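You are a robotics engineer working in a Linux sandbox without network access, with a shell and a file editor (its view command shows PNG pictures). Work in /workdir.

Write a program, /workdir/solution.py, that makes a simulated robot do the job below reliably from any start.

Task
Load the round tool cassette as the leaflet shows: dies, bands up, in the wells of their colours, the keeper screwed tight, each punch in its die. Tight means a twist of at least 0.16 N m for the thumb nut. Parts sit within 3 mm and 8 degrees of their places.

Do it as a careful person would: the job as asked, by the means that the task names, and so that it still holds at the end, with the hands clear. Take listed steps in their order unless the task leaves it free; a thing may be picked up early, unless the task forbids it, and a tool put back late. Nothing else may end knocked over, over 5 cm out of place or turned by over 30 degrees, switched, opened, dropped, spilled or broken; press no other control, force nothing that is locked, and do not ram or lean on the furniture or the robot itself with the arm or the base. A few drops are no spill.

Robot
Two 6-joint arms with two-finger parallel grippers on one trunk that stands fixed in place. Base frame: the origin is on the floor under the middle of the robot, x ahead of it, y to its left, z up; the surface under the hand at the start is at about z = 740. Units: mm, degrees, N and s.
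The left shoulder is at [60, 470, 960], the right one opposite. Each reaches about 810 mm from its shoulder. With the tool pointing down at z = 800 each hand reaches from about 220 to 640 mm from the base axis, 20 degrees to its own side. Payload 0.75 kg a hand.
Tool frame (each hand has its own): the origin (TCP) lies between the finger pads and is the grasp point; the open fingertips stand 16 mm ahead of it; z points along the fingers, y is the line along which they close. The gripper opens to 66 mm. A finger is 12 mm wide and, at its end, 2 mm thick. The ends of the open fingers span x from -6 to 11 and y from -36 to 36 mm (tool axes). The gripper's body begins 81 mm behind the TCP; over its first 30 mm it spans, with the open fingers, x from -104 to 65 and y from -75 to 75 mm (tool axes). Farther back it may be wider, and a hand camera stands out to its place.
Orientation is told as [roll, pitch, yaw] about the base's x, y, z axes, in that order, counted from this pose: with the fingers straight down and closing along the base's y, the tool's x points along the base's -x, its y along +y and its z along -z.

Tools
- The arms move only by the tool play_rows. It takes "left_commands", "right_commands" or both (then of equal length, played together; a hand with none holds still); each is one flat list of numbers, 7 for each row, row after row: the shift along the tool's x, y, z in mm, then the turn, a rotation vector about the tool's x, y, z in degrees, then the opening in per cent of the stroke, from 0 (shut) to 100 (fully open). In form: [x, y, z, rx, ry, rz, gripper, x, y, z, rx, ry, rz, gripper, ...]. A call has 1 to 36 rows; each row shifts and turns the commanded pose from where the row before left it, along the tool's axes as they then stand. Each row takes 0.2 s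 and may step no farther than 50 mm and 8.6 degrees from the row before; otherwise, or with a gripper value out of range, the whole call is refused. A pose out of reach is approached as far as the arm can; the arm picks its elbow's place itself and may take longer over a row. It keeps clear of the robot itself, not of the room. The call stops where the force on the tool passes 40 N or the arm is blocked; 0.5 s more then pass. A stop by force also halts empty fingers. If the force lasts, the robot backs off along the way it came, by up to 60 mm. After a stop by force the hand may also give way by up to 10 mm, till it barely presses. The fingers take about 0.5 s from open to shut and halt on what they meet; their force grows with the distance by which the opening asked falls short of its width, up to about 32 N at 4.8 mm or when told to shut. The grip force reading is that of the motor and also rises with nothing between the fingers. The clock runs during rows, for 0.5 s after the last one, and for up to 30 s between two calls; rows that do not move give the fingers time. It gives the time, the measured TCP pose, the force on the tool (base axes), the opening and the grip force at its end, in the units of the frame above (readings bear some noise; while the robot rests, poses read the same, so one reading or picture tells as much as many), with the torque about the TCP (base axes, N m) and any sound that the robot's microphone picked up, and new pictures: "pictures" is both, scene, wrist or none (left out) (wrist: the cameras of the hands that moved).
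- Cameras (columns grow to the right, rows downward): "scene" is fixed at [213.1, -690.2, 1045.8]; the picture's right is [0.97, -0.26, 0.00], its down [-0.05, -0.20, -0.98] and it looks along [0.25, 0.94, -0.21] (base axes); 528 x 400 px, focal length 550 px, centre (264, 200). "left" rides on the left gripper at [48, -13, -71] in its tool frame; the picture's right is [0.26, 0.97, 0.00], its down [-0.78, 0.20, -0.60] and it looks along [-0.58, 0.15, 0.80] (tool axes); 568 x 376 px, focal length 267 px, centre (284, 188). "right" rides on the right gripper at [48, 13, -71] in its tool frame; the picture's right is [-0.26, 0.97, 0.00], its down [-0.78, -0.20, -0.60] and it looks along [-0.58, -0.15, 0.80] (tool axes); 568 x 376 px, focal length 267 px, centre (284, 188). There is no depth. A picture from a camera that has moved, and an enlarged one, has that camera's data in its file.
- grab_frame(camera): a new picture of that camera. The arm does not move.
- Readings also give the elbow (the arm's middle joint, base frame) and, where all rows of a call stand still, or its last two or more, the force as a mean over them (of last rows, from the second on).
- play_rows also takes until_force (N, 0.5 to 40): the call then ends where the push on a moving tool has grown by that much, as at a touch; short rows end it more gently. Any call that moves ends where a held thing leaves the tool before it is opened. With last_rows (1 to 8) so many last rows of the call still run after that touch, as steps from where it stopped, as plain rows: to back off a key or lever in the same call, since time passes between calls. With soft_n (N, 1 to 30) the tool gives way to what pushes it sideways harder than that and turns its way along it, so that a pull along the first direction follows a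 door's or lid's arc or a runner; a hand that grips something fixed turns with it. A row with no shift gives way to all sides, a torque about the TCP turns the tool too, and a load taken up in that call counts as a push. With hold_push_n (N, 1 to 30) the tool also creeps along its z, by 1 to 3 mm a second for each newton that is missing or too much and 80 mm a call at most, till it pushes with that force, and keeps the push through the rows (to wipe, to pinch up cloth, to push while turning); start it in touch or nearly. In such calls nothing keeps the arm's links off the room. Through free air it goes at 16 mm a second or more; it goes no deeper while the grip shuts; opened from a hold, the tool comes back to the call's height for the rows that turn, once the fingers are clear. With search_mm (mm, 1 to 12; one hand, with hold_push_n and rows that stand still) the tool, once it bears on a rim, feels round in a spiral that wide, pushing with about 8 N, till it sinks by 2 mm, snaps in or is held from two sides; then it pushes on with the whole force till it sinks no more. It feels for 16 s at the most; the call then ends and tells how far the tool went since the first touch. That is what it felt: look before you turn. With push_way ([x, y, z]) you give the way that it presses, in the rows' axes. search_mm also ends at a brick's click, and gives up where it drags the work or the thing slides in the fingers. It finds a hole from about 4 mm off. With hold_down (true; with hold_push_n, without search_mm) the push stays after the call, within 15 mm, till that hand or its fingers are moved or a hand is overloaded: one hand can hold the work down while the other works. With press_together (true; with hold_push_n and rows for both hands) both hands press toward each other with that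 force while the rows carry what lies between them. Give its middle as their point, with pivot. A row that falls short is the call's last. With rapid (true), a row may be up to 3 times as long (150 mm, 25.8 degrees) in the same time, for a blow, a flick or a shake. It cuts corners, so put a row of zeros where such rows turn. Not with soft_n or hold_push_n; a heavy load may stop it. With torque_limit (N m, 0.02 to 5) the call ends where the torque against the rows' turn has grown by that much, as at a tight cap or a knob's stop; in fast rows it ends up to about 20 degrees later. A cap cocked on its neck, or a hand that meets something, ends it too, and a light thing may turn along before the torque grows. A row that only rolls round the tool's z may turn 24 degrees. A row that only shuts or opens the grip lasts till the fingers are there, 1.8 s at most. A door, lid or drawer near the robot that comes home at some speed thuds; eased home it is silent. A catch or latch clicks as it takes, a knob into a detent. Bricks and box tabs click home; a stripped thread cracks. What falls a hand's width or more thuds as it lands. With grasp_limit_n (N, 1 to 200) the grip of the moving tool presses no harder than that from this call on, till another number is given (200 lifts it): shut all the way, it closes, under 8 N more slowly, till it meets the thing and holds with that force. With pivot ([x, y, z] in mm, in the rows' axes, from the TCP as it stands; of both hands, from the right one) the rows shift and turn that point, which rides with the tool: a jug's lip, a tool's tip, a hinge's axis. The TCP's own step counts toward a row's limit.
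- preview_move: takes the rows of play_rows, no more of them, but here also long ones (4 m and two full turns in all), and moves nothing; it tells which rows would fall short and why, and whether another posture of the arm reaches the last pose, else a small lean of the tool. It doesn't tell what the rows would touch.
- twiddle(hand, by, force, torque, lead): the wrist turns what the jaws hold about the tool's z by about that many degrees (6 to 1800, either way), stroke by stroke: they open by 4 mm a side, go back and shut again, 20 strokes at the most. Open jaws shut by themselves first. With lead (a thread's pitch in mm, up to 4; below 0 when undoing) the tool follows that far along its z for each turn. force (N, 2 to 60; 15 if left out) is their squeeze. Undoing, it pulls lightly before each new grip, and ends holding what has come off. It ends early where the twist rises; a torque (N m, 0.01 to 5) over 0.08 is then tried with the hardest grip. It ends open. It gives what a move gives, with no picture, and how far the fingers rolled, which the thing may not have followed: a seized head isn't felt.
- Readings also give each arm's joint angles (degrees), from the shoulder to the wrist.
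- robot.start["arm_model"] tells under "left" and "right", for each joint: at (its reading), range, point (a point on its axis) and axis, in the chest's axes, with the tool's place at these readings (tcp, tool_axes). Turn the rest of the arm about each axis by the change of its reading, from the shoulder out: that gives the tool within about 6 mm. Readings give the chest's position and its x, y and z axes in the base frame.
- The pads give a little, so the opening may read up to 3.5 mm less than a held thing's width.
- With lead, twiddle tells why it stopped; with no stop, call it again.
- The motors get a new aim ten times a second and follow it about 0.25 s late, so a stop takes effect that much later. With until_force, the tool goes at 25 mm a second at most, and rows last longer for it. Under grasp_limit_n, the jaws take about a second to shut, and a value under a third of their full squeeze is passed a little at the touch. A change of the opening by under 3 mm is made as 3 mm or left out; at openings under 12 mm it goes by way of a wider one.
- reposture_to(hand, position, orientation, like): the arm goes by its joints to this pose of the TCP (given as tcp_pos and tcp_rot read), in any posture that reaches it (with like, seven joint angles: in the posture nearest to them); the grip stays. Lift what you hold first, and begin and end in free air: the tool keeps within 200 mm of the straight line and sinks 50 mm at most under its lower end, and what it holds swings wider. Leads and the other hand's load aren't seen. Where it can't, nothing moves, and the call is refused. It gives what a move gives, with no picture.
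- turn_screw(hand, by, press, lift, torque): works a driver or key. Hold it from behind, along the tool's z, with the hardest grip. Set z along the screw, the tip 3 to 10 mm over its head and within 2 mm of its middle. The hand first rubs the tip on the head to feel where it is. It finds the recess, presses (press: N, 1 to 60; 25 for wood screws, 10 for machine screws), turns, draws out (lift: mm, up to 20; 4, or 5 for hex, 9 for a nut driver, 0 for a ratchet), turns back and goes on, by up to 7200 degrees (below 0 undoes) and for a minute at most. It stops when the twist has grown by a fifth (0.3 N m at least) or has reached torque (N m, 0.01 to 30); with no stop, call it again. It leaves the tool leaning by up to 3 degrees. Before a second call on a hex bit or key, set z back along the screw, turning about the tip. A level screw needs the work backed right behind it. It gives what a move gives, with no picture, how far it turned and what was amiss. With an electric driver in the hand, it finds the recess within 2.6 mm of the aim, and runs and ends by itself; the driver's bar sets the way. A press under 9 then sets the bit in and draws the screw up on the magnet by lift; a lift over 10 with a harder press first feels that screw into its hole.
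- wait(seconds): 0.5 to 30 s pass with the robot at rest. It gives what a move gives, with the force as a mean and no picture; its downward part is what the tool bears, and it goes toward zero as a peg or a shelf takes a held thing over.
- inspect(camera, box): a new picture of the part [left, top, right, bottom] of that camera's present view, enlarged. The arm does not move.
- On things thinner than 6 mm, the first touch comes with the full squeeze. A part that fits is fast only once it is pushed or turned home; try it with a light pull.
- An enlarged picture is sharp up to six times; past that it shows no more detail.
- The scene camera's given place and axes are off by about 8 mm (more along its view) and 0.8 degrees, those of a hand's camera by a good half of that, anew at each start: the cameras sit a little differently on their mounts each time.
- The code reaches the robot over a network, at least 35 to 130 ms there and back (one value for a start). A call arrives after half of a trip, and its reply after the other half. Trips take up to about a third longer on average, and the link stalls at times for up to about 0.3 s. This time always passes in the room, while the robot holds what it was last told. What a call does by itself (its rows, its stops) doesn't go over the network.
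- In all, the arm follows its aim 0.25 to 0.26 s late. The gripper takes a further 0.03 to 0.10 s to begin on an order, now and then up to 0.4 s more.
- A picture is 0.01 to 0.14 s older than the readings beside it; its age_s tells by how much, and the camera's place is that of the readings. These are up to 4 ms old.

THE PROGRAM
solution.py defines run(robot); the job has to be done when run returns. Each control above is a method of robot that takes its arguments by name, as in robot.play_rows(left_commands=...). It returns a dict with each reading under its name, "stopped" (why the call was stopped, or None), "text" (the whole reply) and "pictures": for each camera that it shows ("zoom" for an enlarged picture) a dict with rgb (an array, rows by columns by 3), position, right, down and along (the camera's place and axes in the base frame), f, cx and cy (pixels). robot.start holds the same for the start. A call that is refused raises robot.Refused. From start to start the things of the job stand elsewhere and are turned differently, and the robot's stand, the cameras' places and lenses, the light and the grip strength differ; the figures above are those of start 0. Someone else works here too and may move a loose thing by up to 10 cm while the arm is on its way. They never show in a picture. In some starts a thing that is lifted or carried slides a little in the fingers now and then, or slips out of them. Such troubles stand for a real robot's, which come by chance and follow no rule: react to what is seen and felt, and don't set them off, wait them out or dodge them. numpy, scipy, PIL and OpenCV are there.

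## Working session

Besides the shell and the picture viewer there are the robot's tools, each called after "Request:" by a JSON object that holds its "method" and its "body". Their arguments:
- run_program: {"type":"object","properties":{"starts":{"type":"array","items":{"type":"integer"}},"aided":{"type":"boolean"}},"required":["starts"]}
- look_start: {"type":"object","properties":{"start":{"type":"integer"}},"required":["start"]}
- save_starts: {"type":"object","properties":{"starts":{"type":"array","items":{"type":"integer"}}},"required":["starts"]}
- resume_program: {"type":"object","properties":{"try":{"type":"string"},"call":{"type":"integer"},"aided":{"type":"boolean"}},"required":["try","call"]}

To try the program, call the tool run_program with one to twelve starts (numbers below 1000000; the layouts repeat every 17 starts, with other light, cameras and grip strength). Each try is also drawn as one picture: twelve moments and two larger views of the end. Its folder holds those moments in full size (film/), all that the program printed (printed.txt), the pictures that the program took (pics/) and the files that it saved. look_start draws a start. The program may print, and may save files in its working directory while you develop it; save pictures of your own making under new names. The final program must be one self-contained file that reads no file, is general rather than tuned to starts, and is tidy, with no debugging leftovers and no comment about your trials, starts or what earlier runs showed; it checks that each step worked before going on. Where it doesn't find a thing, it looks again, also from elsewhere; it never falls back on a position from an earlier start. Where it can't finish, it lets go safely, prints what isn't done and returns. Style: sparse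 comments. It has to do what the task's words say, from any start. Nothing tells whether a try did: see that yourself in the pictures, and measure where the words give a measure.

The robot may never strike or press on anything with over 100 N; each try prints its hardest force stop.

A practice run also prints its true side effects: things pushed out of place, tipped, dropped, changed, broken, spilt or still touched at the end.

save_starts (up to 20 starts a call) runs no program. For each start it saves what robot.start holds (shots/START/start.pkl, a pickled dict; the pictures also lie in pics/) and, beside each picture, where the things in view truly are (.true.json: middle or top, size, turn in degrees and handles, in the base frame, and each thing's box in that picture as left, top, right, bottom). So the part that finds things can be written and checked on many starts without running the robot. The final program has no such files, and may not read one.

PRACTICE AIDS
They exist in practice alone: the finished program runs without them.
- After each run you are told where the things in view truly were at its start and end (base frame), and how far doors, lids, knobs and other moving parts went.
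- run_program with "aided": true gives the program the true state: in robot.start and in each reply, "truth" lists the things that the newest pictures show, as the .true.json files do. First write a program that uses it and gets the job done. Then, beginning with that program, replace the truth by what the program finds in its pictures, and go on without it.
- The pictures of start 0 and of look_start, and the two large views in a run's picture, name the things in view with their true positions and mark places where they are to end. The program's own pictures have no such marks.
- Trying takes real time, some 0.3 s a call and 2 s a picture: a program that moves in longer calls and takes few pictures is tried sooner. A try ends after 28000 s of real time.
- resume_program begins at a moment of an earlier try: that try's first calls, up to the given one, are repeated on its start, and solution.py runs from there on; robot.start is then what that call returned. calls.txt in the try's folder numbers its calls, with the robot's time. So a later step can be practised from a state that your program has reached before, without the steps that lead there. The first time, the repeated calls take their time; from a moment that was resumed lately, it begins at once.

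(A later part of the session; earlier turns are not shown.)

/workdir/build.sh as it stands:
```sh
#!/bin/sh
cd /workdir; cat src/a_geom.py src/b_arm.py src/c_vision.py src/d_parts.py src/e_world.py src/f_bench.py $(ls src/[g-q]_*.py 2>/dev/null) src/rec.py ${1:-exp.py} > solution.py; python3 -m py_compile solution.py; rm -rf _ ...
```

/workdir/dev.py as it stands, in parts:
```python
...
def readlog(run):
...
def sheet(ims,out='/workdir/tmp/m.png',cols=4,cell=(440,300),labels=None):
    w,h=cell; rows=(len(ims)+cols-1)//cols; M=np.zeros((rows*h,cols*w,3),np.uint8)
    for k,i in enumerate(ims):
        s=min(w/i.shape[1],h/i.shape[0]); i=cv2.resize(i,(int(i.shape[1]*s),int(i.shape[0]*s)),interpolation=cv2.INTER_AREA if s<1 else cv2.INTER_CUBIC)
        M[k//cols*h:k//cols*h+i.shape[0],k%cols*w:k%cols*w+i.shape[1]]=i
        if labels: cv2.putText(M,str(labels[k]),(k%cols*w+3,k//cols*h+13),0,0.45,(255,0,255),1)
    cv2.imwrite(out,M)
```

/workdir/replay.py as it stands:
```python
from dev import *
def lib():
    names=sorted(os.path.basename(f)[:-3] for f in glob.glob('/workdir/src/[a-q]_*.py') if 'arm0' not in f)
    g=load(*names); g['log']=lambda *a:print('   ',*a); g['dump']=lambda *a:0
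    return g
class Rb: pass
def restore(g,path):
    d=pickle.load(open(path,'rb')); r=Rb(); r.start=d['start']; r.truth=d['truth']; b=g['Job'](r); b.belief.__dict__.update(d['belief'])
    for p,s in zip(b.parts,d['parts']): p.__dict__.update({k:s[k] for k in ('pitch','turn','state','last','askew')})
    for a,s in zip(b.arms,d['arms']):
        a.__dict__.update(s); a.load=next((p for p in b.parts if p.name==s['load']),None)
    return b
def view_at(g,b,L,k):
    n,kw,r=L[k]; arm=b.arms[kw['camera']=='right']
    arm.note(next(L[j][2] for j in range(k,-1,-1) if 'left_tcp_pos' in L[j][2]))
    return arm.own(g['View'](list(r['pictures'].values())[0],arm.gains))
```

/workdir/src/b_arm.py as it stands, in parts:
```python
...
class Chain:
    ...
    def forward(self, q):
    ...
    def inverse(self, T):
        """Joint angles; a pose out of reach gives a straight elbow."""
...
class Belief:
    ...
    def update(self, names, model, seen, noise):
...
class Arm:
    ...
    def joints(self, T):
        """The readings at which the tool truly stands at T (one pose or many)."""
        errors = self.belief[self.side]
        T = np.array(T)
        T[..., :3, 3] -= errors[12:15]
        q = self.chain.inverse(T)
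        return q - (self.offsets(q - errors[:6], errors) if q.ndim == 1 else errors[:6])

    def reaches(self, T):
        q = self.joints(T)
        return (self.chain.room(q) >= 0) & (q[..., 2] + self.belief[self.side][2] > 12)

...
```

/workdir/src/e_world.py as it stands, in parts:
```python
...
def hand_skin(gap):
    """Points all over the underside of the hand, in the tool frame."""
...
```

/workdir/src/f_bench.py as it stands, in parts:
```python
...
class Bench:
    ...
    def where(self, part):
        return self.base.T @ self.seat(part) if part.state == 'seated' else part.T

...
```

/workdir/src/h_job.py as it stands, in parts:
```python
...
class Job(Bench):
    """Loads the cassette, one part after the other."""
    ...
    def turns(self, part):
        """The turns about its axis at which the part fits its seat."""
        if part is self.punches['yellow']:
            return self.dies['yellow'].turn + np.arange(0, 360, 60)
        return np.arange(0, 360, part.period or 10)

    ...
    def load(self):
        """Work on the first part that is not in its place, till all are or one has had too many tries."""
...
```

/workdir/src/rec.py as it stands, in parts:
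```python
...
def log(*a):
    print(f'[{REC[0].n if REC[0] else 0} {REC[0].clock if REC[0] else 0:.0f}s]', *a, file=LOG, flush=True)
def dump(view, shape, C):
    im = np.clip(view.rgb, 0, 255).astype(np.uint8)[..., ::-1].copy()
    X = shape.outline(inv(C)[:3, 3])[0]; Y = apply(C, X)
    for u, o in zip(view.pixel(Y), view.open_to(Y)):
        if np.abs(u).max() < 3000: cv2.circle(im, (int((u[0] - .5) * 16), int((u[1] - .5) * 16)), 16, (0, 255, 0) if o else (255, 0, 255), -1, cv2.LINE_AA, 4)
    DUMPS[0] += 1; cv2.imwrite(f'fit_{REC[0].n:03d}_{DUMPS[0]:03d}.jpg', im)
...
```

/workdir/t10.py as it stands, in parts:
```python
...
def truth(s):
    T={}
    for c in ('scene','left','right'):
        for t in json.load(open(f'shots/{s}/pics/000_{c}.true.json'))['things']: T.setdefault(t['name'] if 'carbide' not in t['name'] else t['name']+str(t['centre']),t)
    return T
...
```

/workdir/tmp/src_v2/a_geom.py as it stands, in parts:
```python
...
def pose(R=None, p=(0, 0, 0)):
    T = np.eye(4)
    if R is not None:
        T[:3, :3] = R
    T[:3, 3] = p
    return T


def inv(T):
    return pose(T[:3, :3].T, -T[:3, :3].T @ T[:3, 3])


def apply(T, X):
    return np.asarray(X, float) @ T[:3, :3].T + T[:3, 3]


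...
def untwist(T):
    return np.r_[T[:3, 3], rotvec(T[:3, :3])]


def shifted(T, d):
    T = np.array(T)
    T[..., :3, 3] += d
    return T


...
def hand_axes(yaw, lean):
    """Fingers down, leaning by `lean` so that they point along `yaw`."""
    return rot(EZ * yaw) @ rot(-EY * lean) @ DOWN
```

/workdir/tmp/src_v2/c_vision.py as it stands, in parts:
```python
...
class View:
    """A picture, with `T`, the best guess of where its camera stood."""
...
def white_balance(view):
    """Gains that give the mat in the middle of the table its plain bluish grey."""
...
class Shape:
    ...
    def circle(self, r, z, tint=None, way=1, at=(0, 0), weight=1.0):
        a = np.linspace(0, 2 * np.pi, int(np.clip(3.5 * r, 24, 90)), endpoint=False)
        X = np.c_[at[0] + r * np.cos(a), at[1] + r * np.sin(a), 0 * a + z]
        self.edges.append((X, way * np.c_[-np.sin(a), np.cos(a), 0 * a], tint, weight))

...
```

View /workdir/tmp/m.png

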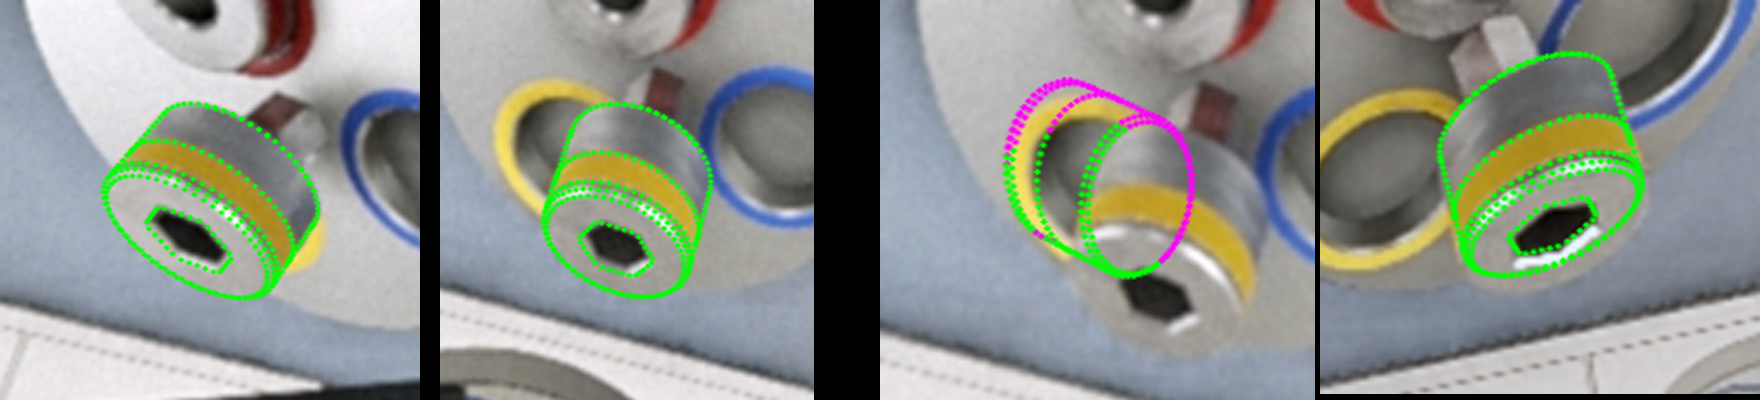

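```bash
cd /workdir && python - <<'E'
from dev import *
fs=sorted(glob.glob('runs/020_start9/fit_029*'))+sorted(glob.glob('runs/020_start1/fit_027*'))+sorted(glob.glob('runs/020_start1/fit_316*'))
ims=[cv2.imread(f) for f in fs]
L=readlog('020_start1')
k=max(i for i in range(27) if L[i][0]=='grab_frame'); ims.append(list(L[k][2]['pictures'].values())[0]['rgb'][...,::-1]); fs.append('     wide %d'%k)
L=readlog('020_start9')
k=max(i for i in range(29) if L[i][0]=='grab_frame'); ims.append(list(L[k][2]['pictures'].values())[0]['rgb'][...,::-1]); fs.append('     wide %d'%k)
sheet(ims,cols=3,cell=(540,360),labels=[f[5:] for f in fs])
E
cat src/c_vision.py
```

```text
# ---------------------------------------------------------------- pictures

TINTS = {'red': (1.0, -0.7, -0.3), 'yellow': (0.5, 0.5, -1.0), 'blue': (-0.8, -0.2, 1.0),
         'brass': (1.0, 0.0, -1.0), 'dark': (-0.33, -0.33, -0.33)}
MARGIN = 150


class View:
    """A picture, with `T`, the best guess of where its camera stood."""

    def __init__(self, picture, gains=(1, 1, 1)):
        self.rgb = np.asarray(picture['rgb'], np.float32) * np.float32(gains)
        self.f, self.c = picture['f'], np.array([picture['cx'], picture['cy']])
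        axes = np.array([picture['right'], picture['down'], picture['along']], float).T
        self.T = pose(Rotation.from_matrix(axes).as_matrix(), picture['position'])
        self.size = np.array(self.rgb.shape[1::-1])
        self.smooth = cv2.GaussianBlur(self.rgb, (0, 0), 0.8)
        self.arm, self.blockers, self.maps = None, [], {}

    def pixel(self, Y):
        return self.f * Y[..., :2] / np.maximum(Y[..., 2:], 1e-3) + self.c

    def project(self, X):
        return self.pixel(apply(inv(self.T), X))

    def ray(self, uv):
        uv = np.asarray(uv, float)
        return np.concatenate([(uv - self.c) / self.f, np.ones(uv.shape[:-1] + (1,))], -1) @ self.T[:3, :3].T

    def on_level(self, uv, z):
        d = self.ray(uv)
        return self.T[:3, 3] + d * ((z - self.T[2, 3]) / np.minimum(d[..., 2:], -1e-3))

    def inside(self, uv, margin=2):
        return np.all((uv > margin) & (uv < self.size - margin), axis=-1)

    def colours(self, uv):
        grid = (uv.reshape(-1, uv.shape[-2], 2) - 0.5).astype(np.float32)
        found = cv2.remap(self.smooth, grid, None, cv2.INTER_LINEAR, borderMode=cv2.BORDER_REPLICATE)
        return found.reshape(uv.shape[:-1] + (3,))

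    def edge_map(self, scale, angle, tint):
        """Where the picture, shrunk by `scale`, has edges that face one of 16 ways; with a margin all round."""
        if scale not in self.maps:
            small = cv2.resize(self.rgb, None, fx=scale, fy=scale, interpolation=cv2.INTER_AREA)
            small = cv2.GaussianBlur(small, (0, 0), 0.9)
            level = small.mean(2, keepdims=True) + 40
            self.maps[scale] = [cv2.Sobel(small, cv2.CV_32F, i, 1 - i, scale=0.125) / level for i in (1, 0)]
        key = (scale, angle if any(tint) else angle % 8, tint)
        if key not in self.maps:
            (gx, gy), c, s = self.maps[scale], math.cos(angle * np.pi / 8), math.sin(angle * np.pi / 8)
            across, lengthwise = c * gx + s * gy, c * gy - s * gx
            if any(tint):
                g = across @ np.float32(tint) - 0.8 * np.abs(lengthwise @ np.float32(tint))
            else:
                g = (np.abs(across) - 0.8 * np.abs(lengthwise)) @ np.full(3, 1 / 3, np.float32)
            g = np.maximum(g, 0) ** 2
            self.maps[key] = np.pad(cv2.dilate(g / (g + 0.03 ** 2), np.ones((2, 2))), MARGIN)
        return self.maps[key]

    def patches(self, colour, small, large):
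        """Pixels in the middle of patches of this colour whose size (square mm, on the table) is in this range."""
        r, g, b = np.moveaxis(self.smooth, -1, 0)
        a, c, least = {'red': (r, g, 0.22), 'yellow': (np.minimum(r, 1.15 * g), b, 0.3), 'blue': (b, r, 0.2),
                       'brass': (np.minimum(r, 1.7 * g), b, 0.18), 'wood': (np.minimum(r, 1.7 * g), b, 0.1)}[colour]
        mask = cv2.morphologyEx(np.uint8((a - c) / (a + c + 25) > least), cv2.MORPH_CLOSE, np.ones((3, 3)))
        _, _, stats, middles = cv2.connectedComponentsWithStats(mask)
        depth = apply(inv(self.T), self.on_level(middles[1:], TABLE + 20))[:, 2]
        size = stats[1:, cv2.CC_STAT_AREA] * (depth / self.f) ** 2
        return middles[1:][(small < size) & (size < large)] + 0.5

    def open_to(self, Y):
        """Which points (camera frame) lie in the picture with nothing known before them."""
        seen = (Y[:, 2] > 5) & self.inside(self.pixel(Y))
        for T, solid in self.blockers:
            back = inv(T)
            seen &= ~solid.hides(back[:3, 3], apply(back, Y))
        return seen


def white_balance(view):
    """Gains that give the mat in the middle of the table its plain bluish grey."""
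    x, y = np.meshgrid(np.arange(300, 560, 6.0), np.arange(-60, 240, 6.0))
    uv = view.project(np.c_[x.ravel(), y.ravel(), np.full(x.size, TABLE)])
    u, v = uv[view.inside(uv)].astype(int).T
    pixels = view.smooth[v, u]
    pixels = pixels[pixels.mean(1) > 50]
    if len(pixels) < 30:
        return np.ones(3)
    return np.array([0.93, 0.99, 1.08]) / np.median(pixels / pixels.mean(1, keepdims=True), axis=0)


class Hull:
    """A convex solid."""

    def __init__(self, corners):
        self.planes = np.unique(ConvexHull(corners).equations.round(3), axis=0)

    def hides(self, eye, X):
        start = self.planes[:, :3] @ eye + self.planes[:, 3]
        rate = (X - eye) @ self.planes[:, :3].T
        t = -start / np.where(np.abs(rate) < 1e-9, 1e-9, rate)
        enter = np.where(rate < 0, t, 0).max(1)
        leave = np.where(rate >= 0, t, 1).min(1)
        return np.maximum(enter, 0) < np.minimum(leave, 1)


class Shape:
    """A part: upright cylinders that hide things, and the edges that show in pictures.

    An edge is (points, tangents, tint); its tint, if any, lies to the left of its tangent."""

    def __init__(self):
        self.solids, self.edges, self.flanks = [], [], []

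    def solid(self, r, low, high, at=(0, 0), bores=()):
        self.solids.append((at[0], at[1], r, low, high, bores))

    def circle(self, r, z, tint=None, way=1, at=(0, 0), weight=1.0):
        a = np.linspace(0, 2 * np.pi, int(np.clip(3.5 * r, 24, 90)), endpoint=False)
        X = np.c_[at[0] + r * np.cos(a), at[1] + r * np.sin(a), 0 * a + z]
        self.edges.append((X, way * np.c_[-np.sin(a), np.cos(a), 0 * a], tint, weight))

    def line(self, a, b, tint=None, weight=1.0):
        a, b = np.asarray(a, float), np.asarray(b, float)
        s = np.linspace(0.12, 0.88, int(np.clip(norm(b - a) / 1.5, 4, 20)))[:, None]
        self.edges.append((a + s * (b - a), np.tile(unit(b - a), (len(s), 1)), tint, weight))

    def hexagon(self, flats, z, turn=0.0, weight=1.0):
        corner = lambda k: heading(turn + 60 * k) * flats / math.sqrt(3) + z * EZ
        for k in range(6):
            self.line(corner(k), corner(k + 1), weight=weight)

    def flank(self, r, low, high, tint=None, weight=1.0):
        self.flanks.append((np.zeros(3), r, low, high, tint, weight))

    def add(self, other, T):
        """Take in another shape that stands upright at T."""
        x, y, z = T[:3, 3]
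        self.edges += [(apply(T, X), along @ T[:3, :3].T, *rest) for X, along, *rest in other.edges]
        self.flanks += [(apply(T, at), *rest) for at, *rest in other.flanks]
        self.solids += [(x + a, y + b, r, low + z, high + z, bores) for a, b, r, low, high, bores in other.solids]

    def hides(self, eye, X, grow=0.0):
        d = X - eye
        a = np.maximum((d[:, :2] ** 2).sum(1), 1e-9)
        dz = np.where(np.abs(d[:, 2]) < 1e-9, 1e-9, d[:, 2])
        hidden = np.zeros(len(X), bool)
        for x, y, r, low, high, bores in self.solids:
            o = eye[:2] - (x, y)
            b = d[:, :2] @ o
            root = np.sqrt(np.maximum(b * b - a * (o @ o - (r + grow) ** 2), 0))
            t1, t2 = (low - grow - eye[2]) / dz, (high + grow - eye[2]) / dz
            enter = np.maximum(np.maximum((-b - root) / a, np.minimum(t1, t2)), 0)
            leave = np.minimum(np.minimum((-b + root) / a, np.maximum(t1, t2)), 1)
            through = enter < leave
            for at, width in bores:
                through &= np.maximum(*(np.linalg.norm(o + t[:, None] * d[:, :2] - at, axis=1) for t in (enter, leave))) > width
            hidden |= through
        return hidden

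    def outline(self, eye):
        """The edges seen from `eye`: points, tangents, tints, weights, edge numbers."""
        edges = list(self.edges)
        for foot, r, low, high, tint, weight in self.flanks:
            far = norm((eye - foot)[:2])
            if far > r + 1:
                z = np.linspace(low + 0.5, high - 0.5, int(np.clip((high - low) / 1.5, 3, 20)))
                for side in (1, -1):
                    at = foot + r * heading(bearing(eye - foot) + side * math.degrees(math.acos(r / far)))
                    edges.append((at + z[:, None] * EZ, np.tile(side * EZ, (len(z), 1)), tint, weight))
        each = [len(e[0]) for e in edges]
        X, along = np.vstack([e[0] for e in edges]), np.vstack([e[1] for e in edges])
        tint = np.repeat([TINTS.get(e[2], (0, 0, 0)) for e in edges], each, axis=0)
        weight, number = np.repeat([e[3] for e in edges], each), np.repeat(np.arange(len(edges)), each)
        seen = ~self.hides(eye, X, -0.12)
        return X[seen], along[seen], tint[seen], weight[seen], number[seen]


class Edges:
    """The edges found in a view near those of a shape at pose C (camera frame)."""

    def __init__(self, view, shape, C, reach):
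        X, along, tint, weight, number = shape.outline(inv(C)[:3, 3])
        Y = apply(C, X)
        seen = view.open_to(Y)
        self.share = min(1.0, seen.sum() / min(0.35 * len(seen) + 1, 70))
        self.view, self.X, self.weight, self.number = view, X[seen], weight[seen], number[seen]
        if not seen.any():
            return
        Y, tint = Y[seen], tint[seen]
        self.tinted = np.abs(tint).sum(1) > 0
        self.uv = view.pixel(Y)
        tangent = unit(view.pixel(Y + 0.05 * along[seen] @ C[:3, :3].T) - self.uv)
        self.normal = np.c_[tangent[:, 1], -tangent[:, 0]]
        n = int(math.ceil(reach)) + 2
        steps = np.arange(-n, n + 1.0)
        line = self.uv[:, None] + steps[None, :, None] * self.normal[:, None]
        strip = sum(view.colours(line + k * tangent[:, None]) for k in (-1.5, 0, 1.5)) / 3
        slope = (strip[:, 2:] - strip[:, :-2]) / 2
        level = strip[:, 1:-1].mean(2) + 40
        plain = np.linalg.norm(slope, axis=2) / math.sqrt(3)
        power = np.where(self.tinted[:, None], (slope * tint[:, None]).sum(2), plain)
        left, mid, right = power[:, :-2], power[:, 1:-1], power[:, 2:]
        peak = (mid >= left) & (mid > right) & (mid > 0) & view.inside(line[:, 2:-2])
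        self.offset = steps[2:-2] + np.where(peak, 0.5 * (left - right) / np.minimum(left - 2 * mid + right, -1e-6), 0)
        strength = (mid / level[:, 1:-1]) ** 2
        self.strength = np.where(peak, strength / (strength + 0.035 ** 2), 0)

    def match(self, C, spread):
        """For each point: how far its edge lies off, how sure that is, and its place."""
        Y = apply(C, self.X)
        moved = ((self.view.pixel(Y) - self.uv) * self.normal).sum(1)
        off = self.offset - moved[:, None]
        w = self.strength ** 2 * np.exp(-0.5 * (off / spread) ** 2)
        total = w.sum(1)
        return (w * off).sum(1) / (total + 1e-9), total / (total + 0.15), Y

    def found(self, C, spread):
        if not len(self.X):
            return 0.0
        return float(np.average(self.match(C, spread)[1], weights=self.weight))

    def jacobian(self, C, Y):
        n, f = self.normal, self.view.f
        g = f / Y[:, 2:] * np.c_[n, -(n * Y[:, :2]).sum(1) / Y[:, 2]] @ C[:3, :3]
        return np.c_[g, np.radians(np.cross(self.X, g))]


def slide(view, shape, C, reach):
    """Search the picture within `reach` mm for the shape: its best pose there, and how well it matches."""
    X, along, tint, weight, _ = shape.outline(inv(C)[:3, 3])
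    Y = apply(C, X)
    depth = max(Y[:, 2].mean(), 20.0)
    scale = min(1.0, 2 ** (round(2 * math.log2(1.1 * depth / view.f)) / 2))
    uv = view.pixel(Y)
    tangent = view.pixel(Y + 0.05 * along @ C[:3, :3].T) - uv
    angle = np.round(np.arctan2(-tangent[:, 0], tangent[:, 1]) * 8 / np.pi).astype(int) % 16
    n = min(math.ceil(reach * view.f * scale / depth), MARGIN // 2)
    corner = np.floor(uv * scale).astype(int) + MARGIN - n
    usable = (Y[:, 2] > 5) & view.inside(uv, (2 - n) / scale)
    score = np.zeros((2 * n + 1, 2 * n + 1), np.float32)
    for (u, v), a, t, w in zip(*(column[usable].tolist() for column in (corner, angle, tint, weight))):
        score += w * view.edge_map(scale, a, tuple(t))[v:v + 2 * n + 1, u:u + 2 * n + 1]
    score = cv2.GaussianBlur(score / weight.sum(), (0, 0), 0.7)
    v, u = np.unravel_index(score.argmax(), score.shape) if score.any() else (n, n)
    middle = Y.mean(0)
    moved = np.r_[(view.pixel(middle) + (np.array([u, v]) - n) / scale - view.c) / view.f, 1]
    return shifted(C, unit(moved) * norm(middle) - middle), float(score.max())


def refine(view, shape, C, prior, cov, blur=1.5):
    """Fit the shape's edges, starting at C, which may be `blur` mm off.

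    Gives the pose, the information that the edges hold about it, and the share of them found."""
    stiff = np.linalg.inv(cov + 1e-6 * np.eye(6))
    mm = view.f / max(C[2, 3], 20.0)
    fine = max(0.7, 0.13 * mm)
    for spread in np.geomspace(max(blur * mm, 1.5), fine, 5):
        edges = Edges(view, shape, C, 2.5 * spread)
        if len(edges.X) < 12:
            return C, np.zeros((6, 6)), 0.0
        for _ in range(3):
            off, sure, Y = edges.match(C, spread)
            J = edges.jacobian(C, Y)
            w = sure * edges.weight * min(1.0, 120 / len(off)) / spread ** 2
            info = (J.T * w) @ J
            C = C @ twist(np.linalg.solve(info + stiff, J.T @ (w * off) - stiff @ untwist(inv(prior) @ C)))
    return C, info, edges.found(C, fine) * edges.share


def noise_of(info, C):
    """The covariance of a fit; its distance is no better than the sizes it is judged by."""
    far = np.r_[0.004 * inv(C)[:3, 3], 0, 0, 0]
    floor = np.diag(np.square([0.15, 0.15, 0.2, 0.15, 0.15, 0.25]))
    return np.linalg.inv(info + np.diag([1e-4] * 3 + [1e-5] * 3)) + floor + np.outer(far, far)


def surprise(prior, cov, C, info):
    miss = untwist(inv(C) @ prior)
    return math.sqrt(miss @ np.linalg.solve(cov + noise_of(info, C), miss))


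def locate(view, shape, prior, cov, reach, freedom):
    """The best of several fits: from the prior, from the best match within reach, and at other distances."""
    first = slide(view, shape, prior, reach)[0]
    ray = unit(first[:3, 3]) * min(math.sqrt(np.trace(freedom[:3, :3])), 5.0)
    starts = [(prior, 0.8), (first, 1.5), (first, 0.6)] + [(shifted(first, k * ray), 0.8) for k in (-1, 1) if norm(ray) > 2]
    fits = [refine(view, shape, C, C, freedom, blur) for C, blur in starts]
    return max(fits, key=lambda fit: fit[2] - 0.003 * min(surprise(prior, cov, *fit[:2]), 7) ** 2)


def spin(view, shape, C, period):
    """Turn the shape about its axis to where its edges match best."""
    spread = max(1.0, 0.4 * view.f / C[2, 3])
    turned = [C @ pose(rot(EZ * a)) for a in np.arange(0, period, 4.0)]
    return max(turned, key=lambda T: Edges(view, shape, T, 2.5 * spread).found(T, spread))
```

View /workdir/tmp/m.png

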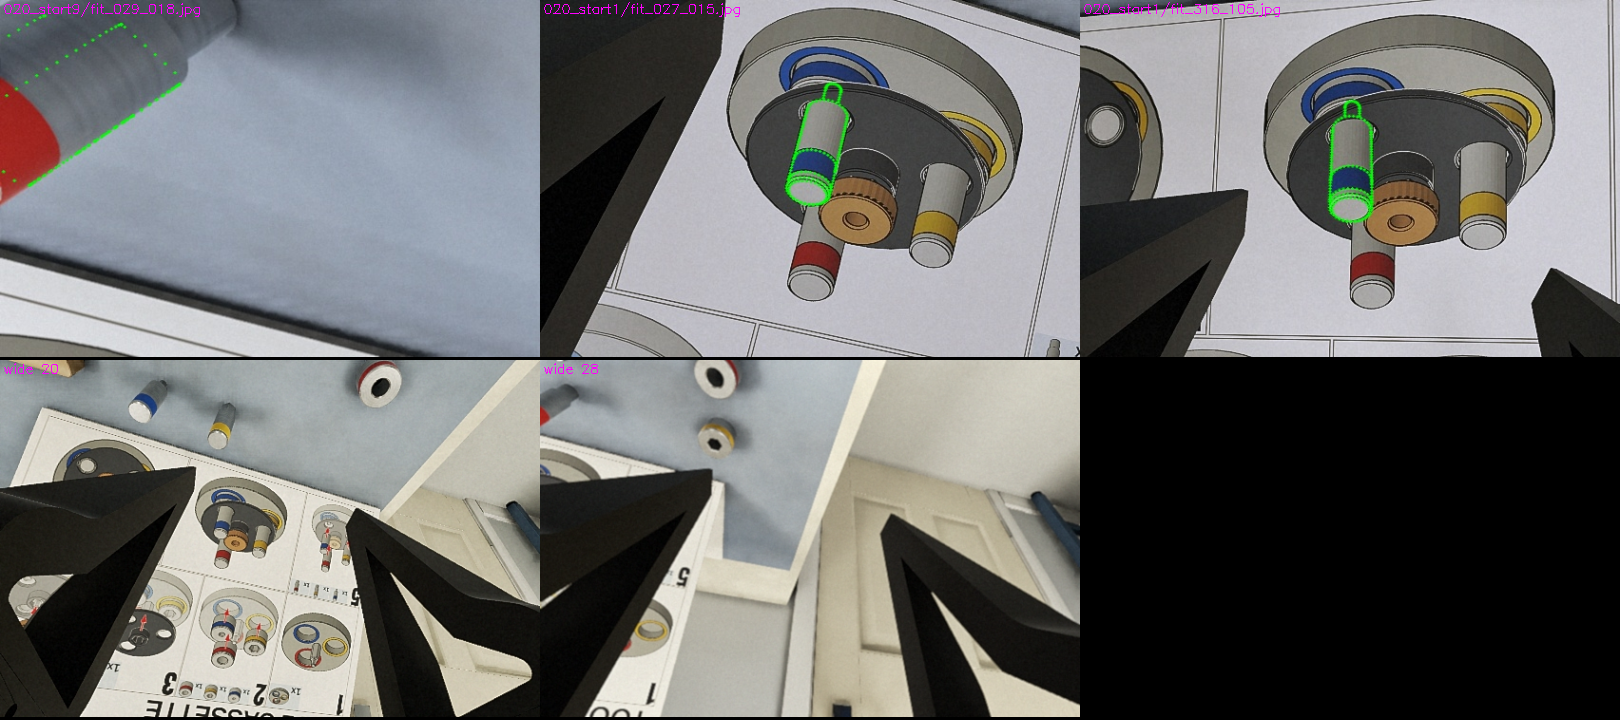

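```bash
cd /workdir && cat > exp3.py <<'E'
def run(robot):
    job = Job(robot); rng = np.random.default_rng(1); out = []
    for n in range(700):
        arm = job.arms[n % 2]
        while True:
            T = pose(hand_axes(rng.uniform(-180, 180), rng.uniform(-50, 60)), (rng.uniform(190, 360), rng.uniform(-300, 300), rng.uniform(750, 930)))
            if arm.reaches(T) and arm.joints(T)[2] > 25: break
        q0, q1 = arm.q, arm.joints(T)
        far = q1.copy(); far[0] -= 0 
        mid = shifted(T, (130, 0, 0))
        if not arm.reaches(mid): mid = shifted(T, (110, 90 * arm.sign, 0))
        if not arm.reaches(mid): continue
        qm = arm.joints(mid)
        poses = [arm.chain.forward(q0 + (qm - q0) * s) for s in np.linspace(0, 1, 7)[1:]] + [arm.chain.forward(qm + (q1 - qm) * s) for s in (0.25, 0.5, 0.75, 1)]
        rows, last = [], arm.read
        for P in poses:
            rows += [*untwist(inv(last) @ P), 100]; last = P
        try:
            r = robot.preview_move(**{arm.side + '_commands': [float(v) for v in rows]})
            out.append((arm.side, [arm.chain.inverse(P) for P in poses], poses, r['text']))
        except robot.Refused as e:
            out.append((arm.side, None, None, str(e)))
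    pickle.dump(out, open('probe.pkl', 'wb'))
E
./build.sh exp3.py; python - <<'E'
from t10 import truth
import glob,json,numpy as np
for s in range(17):
    T=truth(s); l=T.get('leaflet')
    far=max((t['centre'][0],n) for n,t in T.items() if any(k in n for k in('die','punch','nut','keeper','base')))
    print(s,l and (l['centre'],l['size'],l['yaw'],l['tilt']),far)
E
```

```text
0 None (601.0, 'red upsetting die')
1 ([695.0, 188.0, 873.0], [420.0, 193.0, 265.0], -92.0, 0) (535.0, 'yellow hexagon punch')
2 ([710.0, 21.0, 873.0], [420.0, 193.0, 265.0], -92.0, 0) (528.0, 'red upsetting punch')
3 None (560.0, 'punch stand')
4 ([729.0, 129.0, 873.0], [420.0, 193.0, 265.0], -87.0, 0) (548.0, 'blue piercing punch')
5 None (635.0, 'yellow hexagon punch')
6 None (576.0, 'red upsetting die')
7 None (531.0, 'yellow hexagon punch')
8 ([709.0, 95.0, 873.0], [420.0, 193.0, 265.0], -79.0, 0) (595.0, 'blue piercing punch')
9 None (576.0, 'yellow hexagon die')
10 None (646.0, 'yellow hexagon punch')
11 None (627.0, 'yellow hexagon punch')
12 ([760.0, 142.0, 873.0], [420.0, 193.0, 265.0], -92.0, 0) (573.0, 'blue piercing punch')
13 None (565.0, 'red upsetting punch')
14 None (606.0, 'blue piercing die')
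15 None (580.0, 'red upsetting punch')
16 None (618.0, 'blue piercing punch')
```

Request:
{"method": "resume_program", "body": {"try": "020_start9", "call": 0}}

```text
refused: call: 1 to 201 in that try
```

Request:
{"method": "resume_program", "body": {"try": "020_start9", "call": 1}}

```text
start 9: the program crashed; ended at 1 s after 0 calls; force stops 0; side effects: none; picture: runs/021_start9/film.png
truly, at the start (base frame, mm): cassette base middle [350.0, -37.0, 769.0], turned 36.0 degrees; red upsetting die middle [511.0, 141.0, 753.0], turned 86.0 degrees; red upsetting punch middle [572.0, -12.0, 771.0], turned -166.0 degrees; yellow hexagon die middle [576.0, 137.0, 753.0], turned 60.0 degrees; yellow hexagon punch middle [450.0, 149.0, 771.0], turned 113.0 degrees; blue piercing die middle [516.0, 10.0, 753.0], turned 107.0 degrees; blue piercing punch middle [459.0, 47.0, 771.0], turned 166.0 degrees; keeper disc middle [311.0, -214.0, 748.0], turned -103.0 degrees; thumb nut middle [511.0, -345.0, 748.0], turned 149.0 degrees; punch stand middle [510.0, -185.0, 752.0], turned -90.0 degrees
truly, at the end (base frame, mm): cassette base middle [350.0, -37.0, 769.0], turned 36.0 degrees; red upsetting die middle [511.0, 141.0, 753.0], turned 86.0 degrees; red upsetting punch middle [572.0, -12.0, 771.0], turned -166.0 degrees; yellow hexagon die middle [576.0, 137.0, 753.0], turned 60.0 degrees; yellow hexagon punch middle [450.0, 149.0, 771.0], turned 113.0 degrees; blue piercing die middle [516.0, 10.0, 753.0], turned 107.0 degrees; blue piercing punch middle [459.0, 47.0, 771.0], turned 166.0 degrees; keeper disc middle [311.0, -214.0, 748.0], turned -103.0 degrees; thumb nut middle [511.0, -345.0, 748.0], turned 149.0 degrees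; punch stand middle [510.0, -185.0, 752.0], turned -90.0 degrees
Traceback (most recent call last):
  File "solution.py", line 1886, in run
    job = Job(robot); rng = np.random.default_rng(1); out = []
  File "solution.py", line 1463, in __init__
    super().__init__(robot)
    ~~~~~~~~~~~~~~~~^^^^^^^
  File "solution.py", line 932, in __init__
    self.arms = [Arm(robot, side, self.belief) for side in ('left', 'right')]
                 ~~~^^^^^^^^^^^^^^^^^^^^^^^^^^
  File "solution.py", line 221, in __init__
    camera = View(start['pictures'][side]).T
                  ~~~~~~~~~~~~~~~~~^^^^^^
KeyError: 'left'
```

```bash
cd /workdir && sed -i "s#    job = Job(robot); rng#    robot.start = pickle.load(open('/workdir/shots/9/start.pkl', 'rb'))\n    job = Job(robot); rng#" exp3.py && ./build.sh exp3.py
```

```text
(no output)
```

Request:
{"method": "resume_program", "body": {"try": "020_start9", "call": 1}}

```text
start 9: the program ran to its end; ended at 95 s after 668 calls; force stops 0; side effects: none; picture: runs/022_start9/film.png
truly, at the start (base frame, mm): cassette base middle [350.0, -37.0, 769.0], turned 36.0 degrees; red upsetting die middle [511.0, 141.0, 753.0], turned 86.0 degrees; red upsetting punch middle [572.0, -12.0, 771.0], turned -166.0 degrees; yellow hexagon die middle [576.0, 137.0, 753.0], turned 60.0 degrees; yellow hexagon punch middle [450.0, 149.0, 771.0], turned 113.0 degrees; blue piercing die middle [516.0, 10.0, 753.0], turned 107.0 degrees; blue piercing punch middle [459.0, 47.0, 771.0], turned 166.0 degrees; keeper disc middle [311.0, -214.0, 748.0], turned -103.0 degrees; thumb nut middle [511.0, -345.0, 748.0], turned 149.0 degrees; punch stand middle [510.0, -185.0, 752.0], turned -90.0 degrees
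truly, at the end (base frame, mm): cassette base middle [350.0, -37.0, 769.0], turned 36.0 degrees; red upsetting die middle [511.0, 141.0, 753.0], turned 86.0 degrees; red upsetting punch middle [572.0, -12.0, 771.0], turned -166.0 degrees; yellow hexagon die middle [576.0, 137.0, 753.0], turned 60.0 degrees; yellow hexagon punch middle [450.0, 149.0, 771.0], turned 113.0 degrees; blue piercing die middle [516.0, 10.0, 753.0], turned 107.0 degrees; blue piercing punch middle [459.0, 47.0, 771.0], turned 166.0 degrees; keeper disc middle [311.0, -214.0, 748.0], turned -103.0 degrees; thumb nut middle [511.0, -345.0, 748.0], turned 149.0 degrees; punch stand middle [510.0, -185.0, 752.0], turned -90.0 degrees
```

```bash
cd /workdir && python - <<'E'
import pickle,collections,re
P=pickle.load(open('runs/022_start9/probe.pkl','rb'))
c=collections.Counter(re.sub(r'-?[\d.]+','#',p[3])[:330] for p in P)
for k,v in c.most_common(7): print(v,repr(k))
print([p[3] for p in P if 'body' in p[3]][:2])
E
```

```text
582 'every row is in reach'
20 "right hand would fall short: row # (row #: the arm would meet the robot's body; short by # mm and # degrees; no clear posture reaches the last pose from here; it does with the tool turned by [#, #, #] degrees about the base axes)"
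11 "right hand would fall short: row # (row #: the arm would meet the robot's body; short by # mm and # degrees; no clear posture reaches the last pose from here)"
9 "left hand would fall short: row # (row #: the arm would meet the robot's body; short by # mm and # degrees; no clear posture reaches the last pose from here; it does with the tool turned by [#, #, #] degrees about the base axes)"
8 "left hand would fall short: row #, # (row #: the arm would meet the robot's body; short by # mm and # degrees; no clear posture reaches the last pose from here; it does with the tool turned by [#, #, #] degrees about the base axes)"
4 "right hand would fall short: row #, # (row #: the arm would meet the robot's body; short by # mm and # degrees; no clear posture reaches the last pose from here; it does with the tool turned by [#, #, #] degrees about the base axes)"
4 "left hand would fall short: row #, # (row #: the arm would meet the robot's body; short by # mm and # degrees; no clear posture reaches the last pose from here)"
["right hand would fall short: row 10 (row 10: the arm would meet the robot's body; short by 22.0 mm and 0.0 degrees; no clear posture reaches the last pose from here; it does with the tool turned by [7.0, 13.0, 0.0] degrees about the base axes)", "right hand would fall short: row 9, 10 (row 9: the arm would meet the robot's body; short by 16.0 mm and 0.0 degrees; no clear posture reaches the last pose from here)"]
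```

```bash
cd /workdir && cat > t27.py <<'E'
from replay import *
import re
g=lib(); globals().update(g)
r=Rb(); r.start=pickle.load(open('shots/9/start.pkl','rb')); b=Job(r)
P=pickle.load(open('runs/022_start9/probe.pkl','rb'))
rows=[]
for side,qs,poses,text in P:
    if qs is None: continue
    arm=b.arms[side=='right']; ch=arm.chain
    m=re.search(r'short: row ([\d, ]+) \(row (\d+): ([^;]*); short by ([\d.]+)',text)
    bad=[int(v) for v in m[1].split(',')] if m else []
    if m and 'body' not in m[3]: continue
    for k in range(5,10):
        if bad and k+1>bad[0]: break
        q,T=qs[k],poses[k]
        e=ch.shoulder+ch.upper*(turns(2,q[0])@turns(1,q[1]))[:,2]; w=T[:3,3]-ch.hand*T[:3,2]; cam=apply(T,(48,0,-71)); back=apply(T,(-104,0,-110))
        rows.append([float(m[4]) if k+1 in bad else 0,*(np.r_[e,w,T[:3,3],cam,back]*np.tile([1,arm.sign,1],5))])
R=np.array(rows); np.save('tmp/probe.npy',R)
bad=R[:,0]>0
print(len(R),bad.sum())
import matplotlib
E
python t27.py 2>&1 | tail -3; python - <<'E'
import numpy as np,cv2
R=np.load('/workdir/tmp/probe.npy'); bad=R[:,0]>0
im=np.full((620,1600,3),255,np.uint8)
for n,(i,j,o,s) in enumerate([(4,5,(0,-350),1),(4,6,(0,700),1.2),(1,2,(-50,0),1),(7,8,(100,-350),1)]):
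    for r in R[np.argsort(bad)]:
        cv2.circle(im,(int(400*n+(r[i]-o[0])*1),int(600-(r[j]-o[1])*s*0.8)),3 if r[0] else 1,(0,0,255) if r[0] else (0,120,0),-1)
    for x in range(0,400,50): cv2.putText(im,str(x+o[0]),(400*n+x,615),0,0.35,(0,0,0))
    for y in range(0,700,100): cv2.putText(im,str(y+o[1]),(400*n,int(600-y*s*0.8)),0,0.35,(255,0,0))
cv2.imwrite('/workdir/tmp/m.png',im)
E
```

```text
  File "/workdir/t27.py", line 21, in <module>
    import matplotlib
ModuleNotFoundError: No module named 'matplotlib'
```

View /workdir/tmp/m.png

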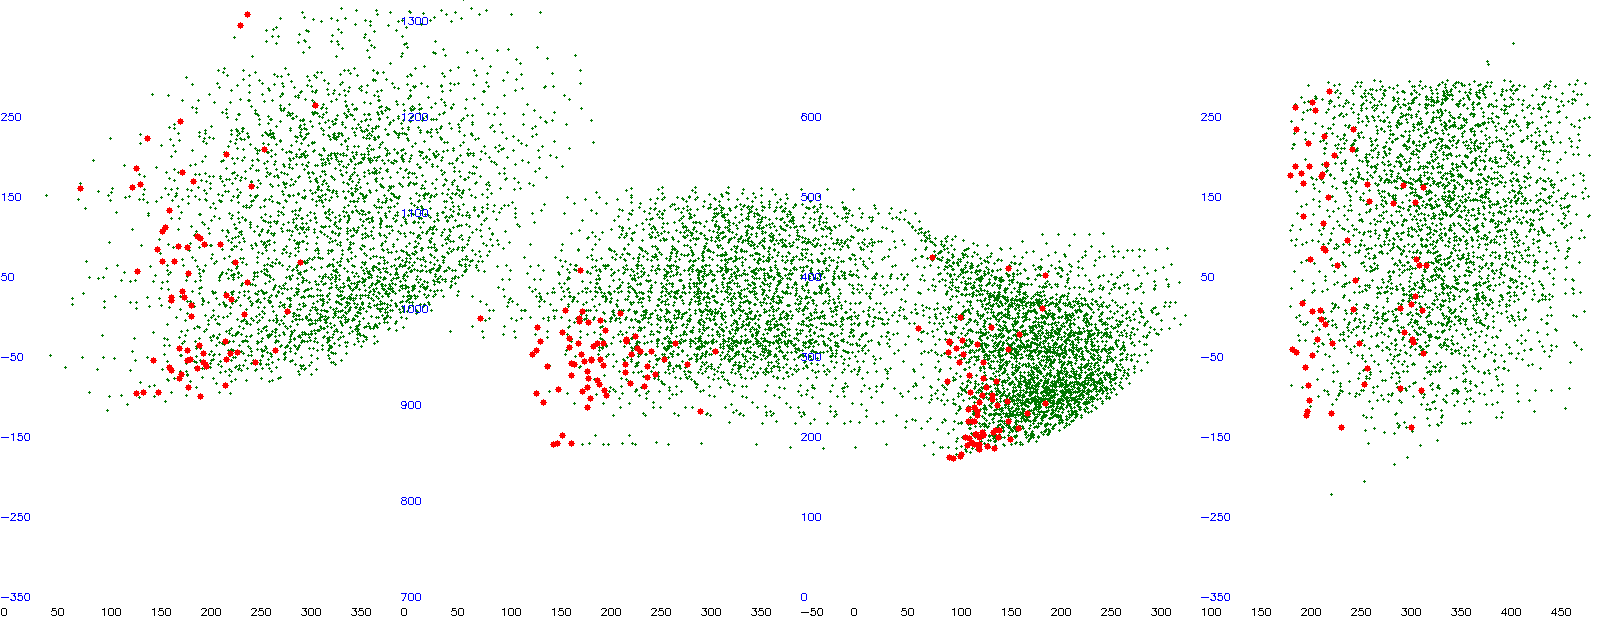

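```bash
cd /workdir && sed -i '/import matplotlib/d' t27.py && cat >> t27.py <<'E'
Ts=[];lab=[]
for side,qs,poses,text in P:
    if qs is None: continue
    m=re.search(r'short: row ([\d, ]+) \(row (\d+): ([^;]*); short by ([\d.]+)',text)
    bad=[int(v) for v in m[1].split(',')] if m else []
    if m and 'body' not in m[3]: continue
    for k in range(5,10):
        if bad and k+1>bad[0]: break
        Ts.append(poses[k]); lab.append(float(m[4]) if k+1 in bad else 0)
Ts=np.array(Ts); lab=np.array(lab); bad=lab>0
skin=hand_skin(66)
X=skin@np.swapaxes(Ts[:,:3,:3],1,2)+Ts[:,None,:3,3]
W=np.array([(0,0,-200),(0,0,-140)])@np.swapaxes(Ts[:,:3,:3],1,2)+Ts[:,None,:3,3]
res=[]
for X0 in range(40,180,15):
  for Z0 in range(800,1010,20):
    d=lambda X:np.hypot(np.maximum(X[...,0]-X0,0),np.maximum(X[...,2]-Z0,0)).min(1)
    ds,dw=d(X),d(W)
    for rw in (0,25,50,75):
        dd=np.minimum(ds,dw-rw); th=np.sort(dd[bad])[-3]
        res.append(((dd[~bad]<=th).sum(),X0,Z0,rw,round(th),round(dd[bad].max())))
print(sorted(res)[:10])
_,X0,Z0,rw,th,_=sorted(res)[0]
dd=np.minimum(d(X),d(W)-rw) if 0 else None
for T,l,x in list(zip(Ts[bad],lab[bad],X[bad]))[:0]: print(T[:3,3],l,x[x[:,0].argmin()])
i=np.argsort(-X[bad][...,0].min(1))[:12]
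for T,l,x in zip(Ts[bad][i],lab[bad][i],X[bad][i]): print(T[:3,3],l,x[x[:,0].argmin()],T[:3,2],T[:3,0])
E
python t27.py
```

```text
3215 68
[(np.int64(34), 130, 800, 50, 45, 51), (np.int64(36), 160, 820, 50, 14, 19), (np.int64(37), 145, 820, 50, 25, 29), (np.int64(43), 130, 800, 75, 45, 51), (np.int64(45), 160, 800, 50, 26, 31), (np.int64(46), 160, 820, 75, 14, 19), (np.int64(47), 145, 800, 25, 39, 48), (np.int64(48), 115, 800, 50, 59, 64), (np.int64(48), 145, 820, 25, 28, 29), (np.int64(48), 175, 840, 25, 0, 6)]
[326.08  68.39 758.34] 19.0 [211.28  54.52 751.54] [ 0.84 -0.1  -0.53] [-0.52  0.06 -0.85]
[323.17 -41.67 757.55] 30.0 [209.44 -20.94 750.33] [ 0.85  0.04 -0.52] [-0.52 -0.03 -0.85]
[315.6   28.94 750.56] 11.0 [199.95  34.09 754.53] [ 0.76 -0.22 -0.6 ] [-0.58  0.16 -0.8 ]
[ 293.91 -145.46  756.47] 14.0 [ 184.49 -147.24  779.28] [ 0.61 -0.59 -0.53] [-0.38  0.37 -0.85]
[ 203.92 -170.13  824.64] 11.0 [ 168.23 -185.16  820.73] [-0.56  0.49 -0.67] [-0.51  0.44  0.74]
[ 201.52 -182.71  762.85] 13.0 [ 164.3  -172.02  759.01] [-0.5  -0.55 -0.67] [-0.45 -0.5   0.74]
[ 226.41 -194.63  762.77] 7.0 [ 163.86 -149.19  843.51] [-0.12 -0.14 -0.98] [-0.65 -0.74  0.19]
[ 203.6  -129.3   808.99] 13.0 [161.51 -81.35 861.58] [-0.42 -0.6  -0.68] [-0.39 -0.56  0.73]
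[207.49 114.93 795.92] 12.0 [161.02  73.89 850.63] [-0.34  0.38 -0.86] [-0.57  0.64  0.51]
[ 223.34 -121.    778.39] 5.0 [ 160.34 -168.69  858.36] [-0.21  0.46 -0.86] [ 0.35 -0.79 -0.5 ]
[237.66 -68.06 774.5 ] 4.0 [160.27 -45.77 852.03] [ 0.01  0.02 -1.  ] [-0.55 -0.84 -0.02]
[264.88 -80.35 750.41] 9.0 [158.6  -63.08 793.13] [ 0.53  0.05 -0.84] [-0.84 -0.08 -0.54]
```

```bash
cd /workdir && cat >> t27.py <<'E'
print()
keep=X[...,2].min(1)>755; keep|=~bad
i=np.flatnonzero(bad&keep)
low=np.where(X[...,2]<2000,X[...,0],999).min(1)
for k in i[np.argsort(-low[i])]:
    x=X[k][X[k][:,0].argmin()]; print(x.round(),int(lab[k]),'w',W[k,0].round(),end=' | ')
print()
j=np.flatnonzero(~bad&(low<135))
print(len(j))
for k in j[np.argsort(low[j])][:40]: x=X[k][X[k][:,0].argmin()]; print(x.round(),end=' ')
E
python t27.py | tail -3 | sed 's/  */ /g; s/\. / /g; s/\.\]/]/g'
```

```text
[ 168 -185 821] 11 w [ 315 -268 959] | [162 -81 862] 13 w [287 -10 946] | [161 74 851] 12 w [275 38 968] | [ 160 -169 858] 5 w [ 265 -213 951] | [160 -46 852] 4 w [235 -71 974] | [156 83 822] 18 w [226 27 937] | [155 159 836] 10 w [136 189 960] | [153 41 863] 4 w [232 26 956] | [151 -60 822] 23 w [200 32 925] | [150 107 839] 6 w [200 102 951] | [150 50 847] 24 w [230 -43 926] | [149 48 867] 11 w [226 49 970] | [147 52 795] 12 w [191 49 910] | [ 147 -254 817] 19 w [ 147 -227 943] | [ 146 -130 880] 14 w [247 -46 943] | [144 -78 876] 11 w [221 -95 999] | [ 143 -281 896] 12 w [ 241 -369 959] | [142 -50 825] 15 w [187 -38 939] | [141 198 832] 15 w [133 166 956] | [140 112 820] 18 w [197 104 928] | [140 82 820] 19 w [189 58 931] | [ 139 -251 862] 23 w [ 226 -207 970] | [138 21 804] 21 w [183 35 917] | [136 86 880] 17 w [201 95 991] | [136 70 813] 21 w [188 91 922] | [136 8 840] 22 w [191 18 949] | [134 -96 853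] 21 w [178 -92 967] | [133 5 870] 11 w [180 73 990] | [131 46 819] 25 w [171 64 934] | [129 119 845] 6 w [171 24 947] | [129 -56 857] 9 w [206 -56 981] | [129 -71 866] 13 w [197 -60 968] | [127 -26 847] 37 w [191 -5 950] | [126 154 834] 11 w [174 73 945] | [ 126 -115 879] 16 w [ 165 -116 1002] | [ 125 -191 844] 28 w [ 141 -169 970] | [124 27 872] 21 w [189 85 989] | [123 75 851] 33 w [170 60 963] | [ 120 -255 930] 5 w [ 181 -248 1043] | [ 119 -222 865] 28 w [ 169 -137 973] | [118 211 846] 22 w [194 173 965] | [106 12 879] 5 w [226 30 972] | [ 95 -73 884] 25 w [ 163 -111 979] | [ 90 -10 923] 27 w [179 35 994] | [ 78 -159 941] 25 w [ 182 -184 1001] | [ 64 -72 886] 9 w [137 -61 984] | [ 16 -181 890] 8 w [ 80 -164 993] | 
127
[ 27 70 897] [ 33 144 880] [ 44 88 880] [ 47 -176 890] [ 58 66 897] [ 64 138 880] [ 65 -71 913] [ 67 -65 908] [ 68 -95 918] [ 75 91 880] [ 76 138 1002] [ 78 23 1048] [ 79 -174 890] [ 79 199 926] [ 80 125 968] [ 80 -154 1005] [ 84 137 887] [ 86 21 1048] [ 87 -72 896] [ 89 27 944] [ 90 64 897] [ 91 -24 966] [ 94 61 940] [ 95 -68 887] [ 95 -253 932] [ 95 253 889] [ 95 -245 896] [ 96 -14 943] [ 96 33 918] [ 96 136 880] [ 96 -53 914] [ 96 175 905] [ 97 -152 927] [ 98 -33 886] [ 98 -68 908] [ 99 -52 864] [ 99 -242 957] [100 12 865] [100 -78 919] [101 64 914] 
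```

```bash
cd /workdir && cat >> t27.py <<'E'
print()
for xf,zt in ((160,885),(165,890),(170,900)):
    c=np.maximum(X[...,0]-xf,X[...,2]-zt).min(1)<7
    print(xf,zt,'missed',(bad&keep&~c).sum(),'rejected ok',(~bad&c).sum())
E
python t27.py | tail -3; python - <<'E'
import pickle,glob,re,collections
for d in sorted(glob.glob('/workdir/runs/0[12]*')):
    try: f=open(d+'/log.pkl','rb')
    except: continue
    n=0; out=[]
    while True:
        try: _,kw,r=pickle.load(f)
        except Exception: break
        m=re.search(r'out of reach.*',r.get('text',''))
        if m: out.append((n,m[0][47:130]))
        n+=1
    if out: print(d.split('/')[-1],len(out),out[:3])
E
```

```text
160 885 missed 1 rejected ok 166
165 890 missed 0 rejected ok 203
170 900 missed 0 rejected ok 269
020_start1 1 [(376, " row 4 (row 4: the arm can't take that pose from this posture; short by 3.0 mm and ")]
020_start5 30 [(302, " row 3 (row 3: the arm would meet the robot's body; short by 11.0 mm and 0.0 degree"), (304, " row 1 (row 1: the arm would meet the robot's body; short by 4.0 mm and 0.0 degrees"), (307, " row 1 (row 1: the arm would meet the robot's body; short by 8.0 mm and 1.0 degrees")]
```

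```bash
cd /workdir && cat > t28.py <<'E'
from replay import *
g=lib(); globals().update(g)
ims=[];labs=[]
for run in ('020_start1','020_start9','020_start5','020_start14','020_start3','020_start13','017_start2','011_start0'):
    L=readlog(run+('/' if 0 else ''))  if 0 else None
    f=open(f'runs/{run}/log.pkl','rb'); L=[]
    for _ in range(60):
        try: L.append(pickle.load(f))
        except EOFError: break
    dec=lambda p:dict(p,rgb=cv2.imdecode(p['rgb'],1))
    gains={s:white_balance(View(dec(L[0][2]['pictures'][s]))) for s in ('left','right')}
    ws=[(k,kw['camera'],r) for k,(n,kw,r) in enumerate(L) if n=='grab_frame']
    ws=[w for w in ws if w[2]['pictures'][w[1]]['position'][0]>320][:2]
    for k,cam,r in ws:
        v=View(dec(r['pictures'][cam]),gains[cam]); s=cv2.GaussianBlur(v.rgb,(0,0),2)
        c=(s[...,2]-s[...,0])/(s.mean(2)+10)
        im=np.clip(v.rgb,0,255).astype(np.uint8)[...,::-1].copy()
        m=(c>0.075)&(c<0.3); im[m]=im[m]*0.6+np.array([0,100,0])
        ims.append(im); labs.append(f'{run} {k} {gains[cam].round(2)}')
sheet(ims,cols=4,cell=(400,265),labels=labs)
E
python t28.py
```

```text
Traceback (most recent call last):
  File "/workdir/t28.py", line 11, in <module>
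    gains={s:white_balance(View(dec(L[0][2]['pictures'][s]))) for s in ('left','right')}
                                    ~~~~~~~~~~~~~~~~~~~^^^
KeyError: 'left'
```

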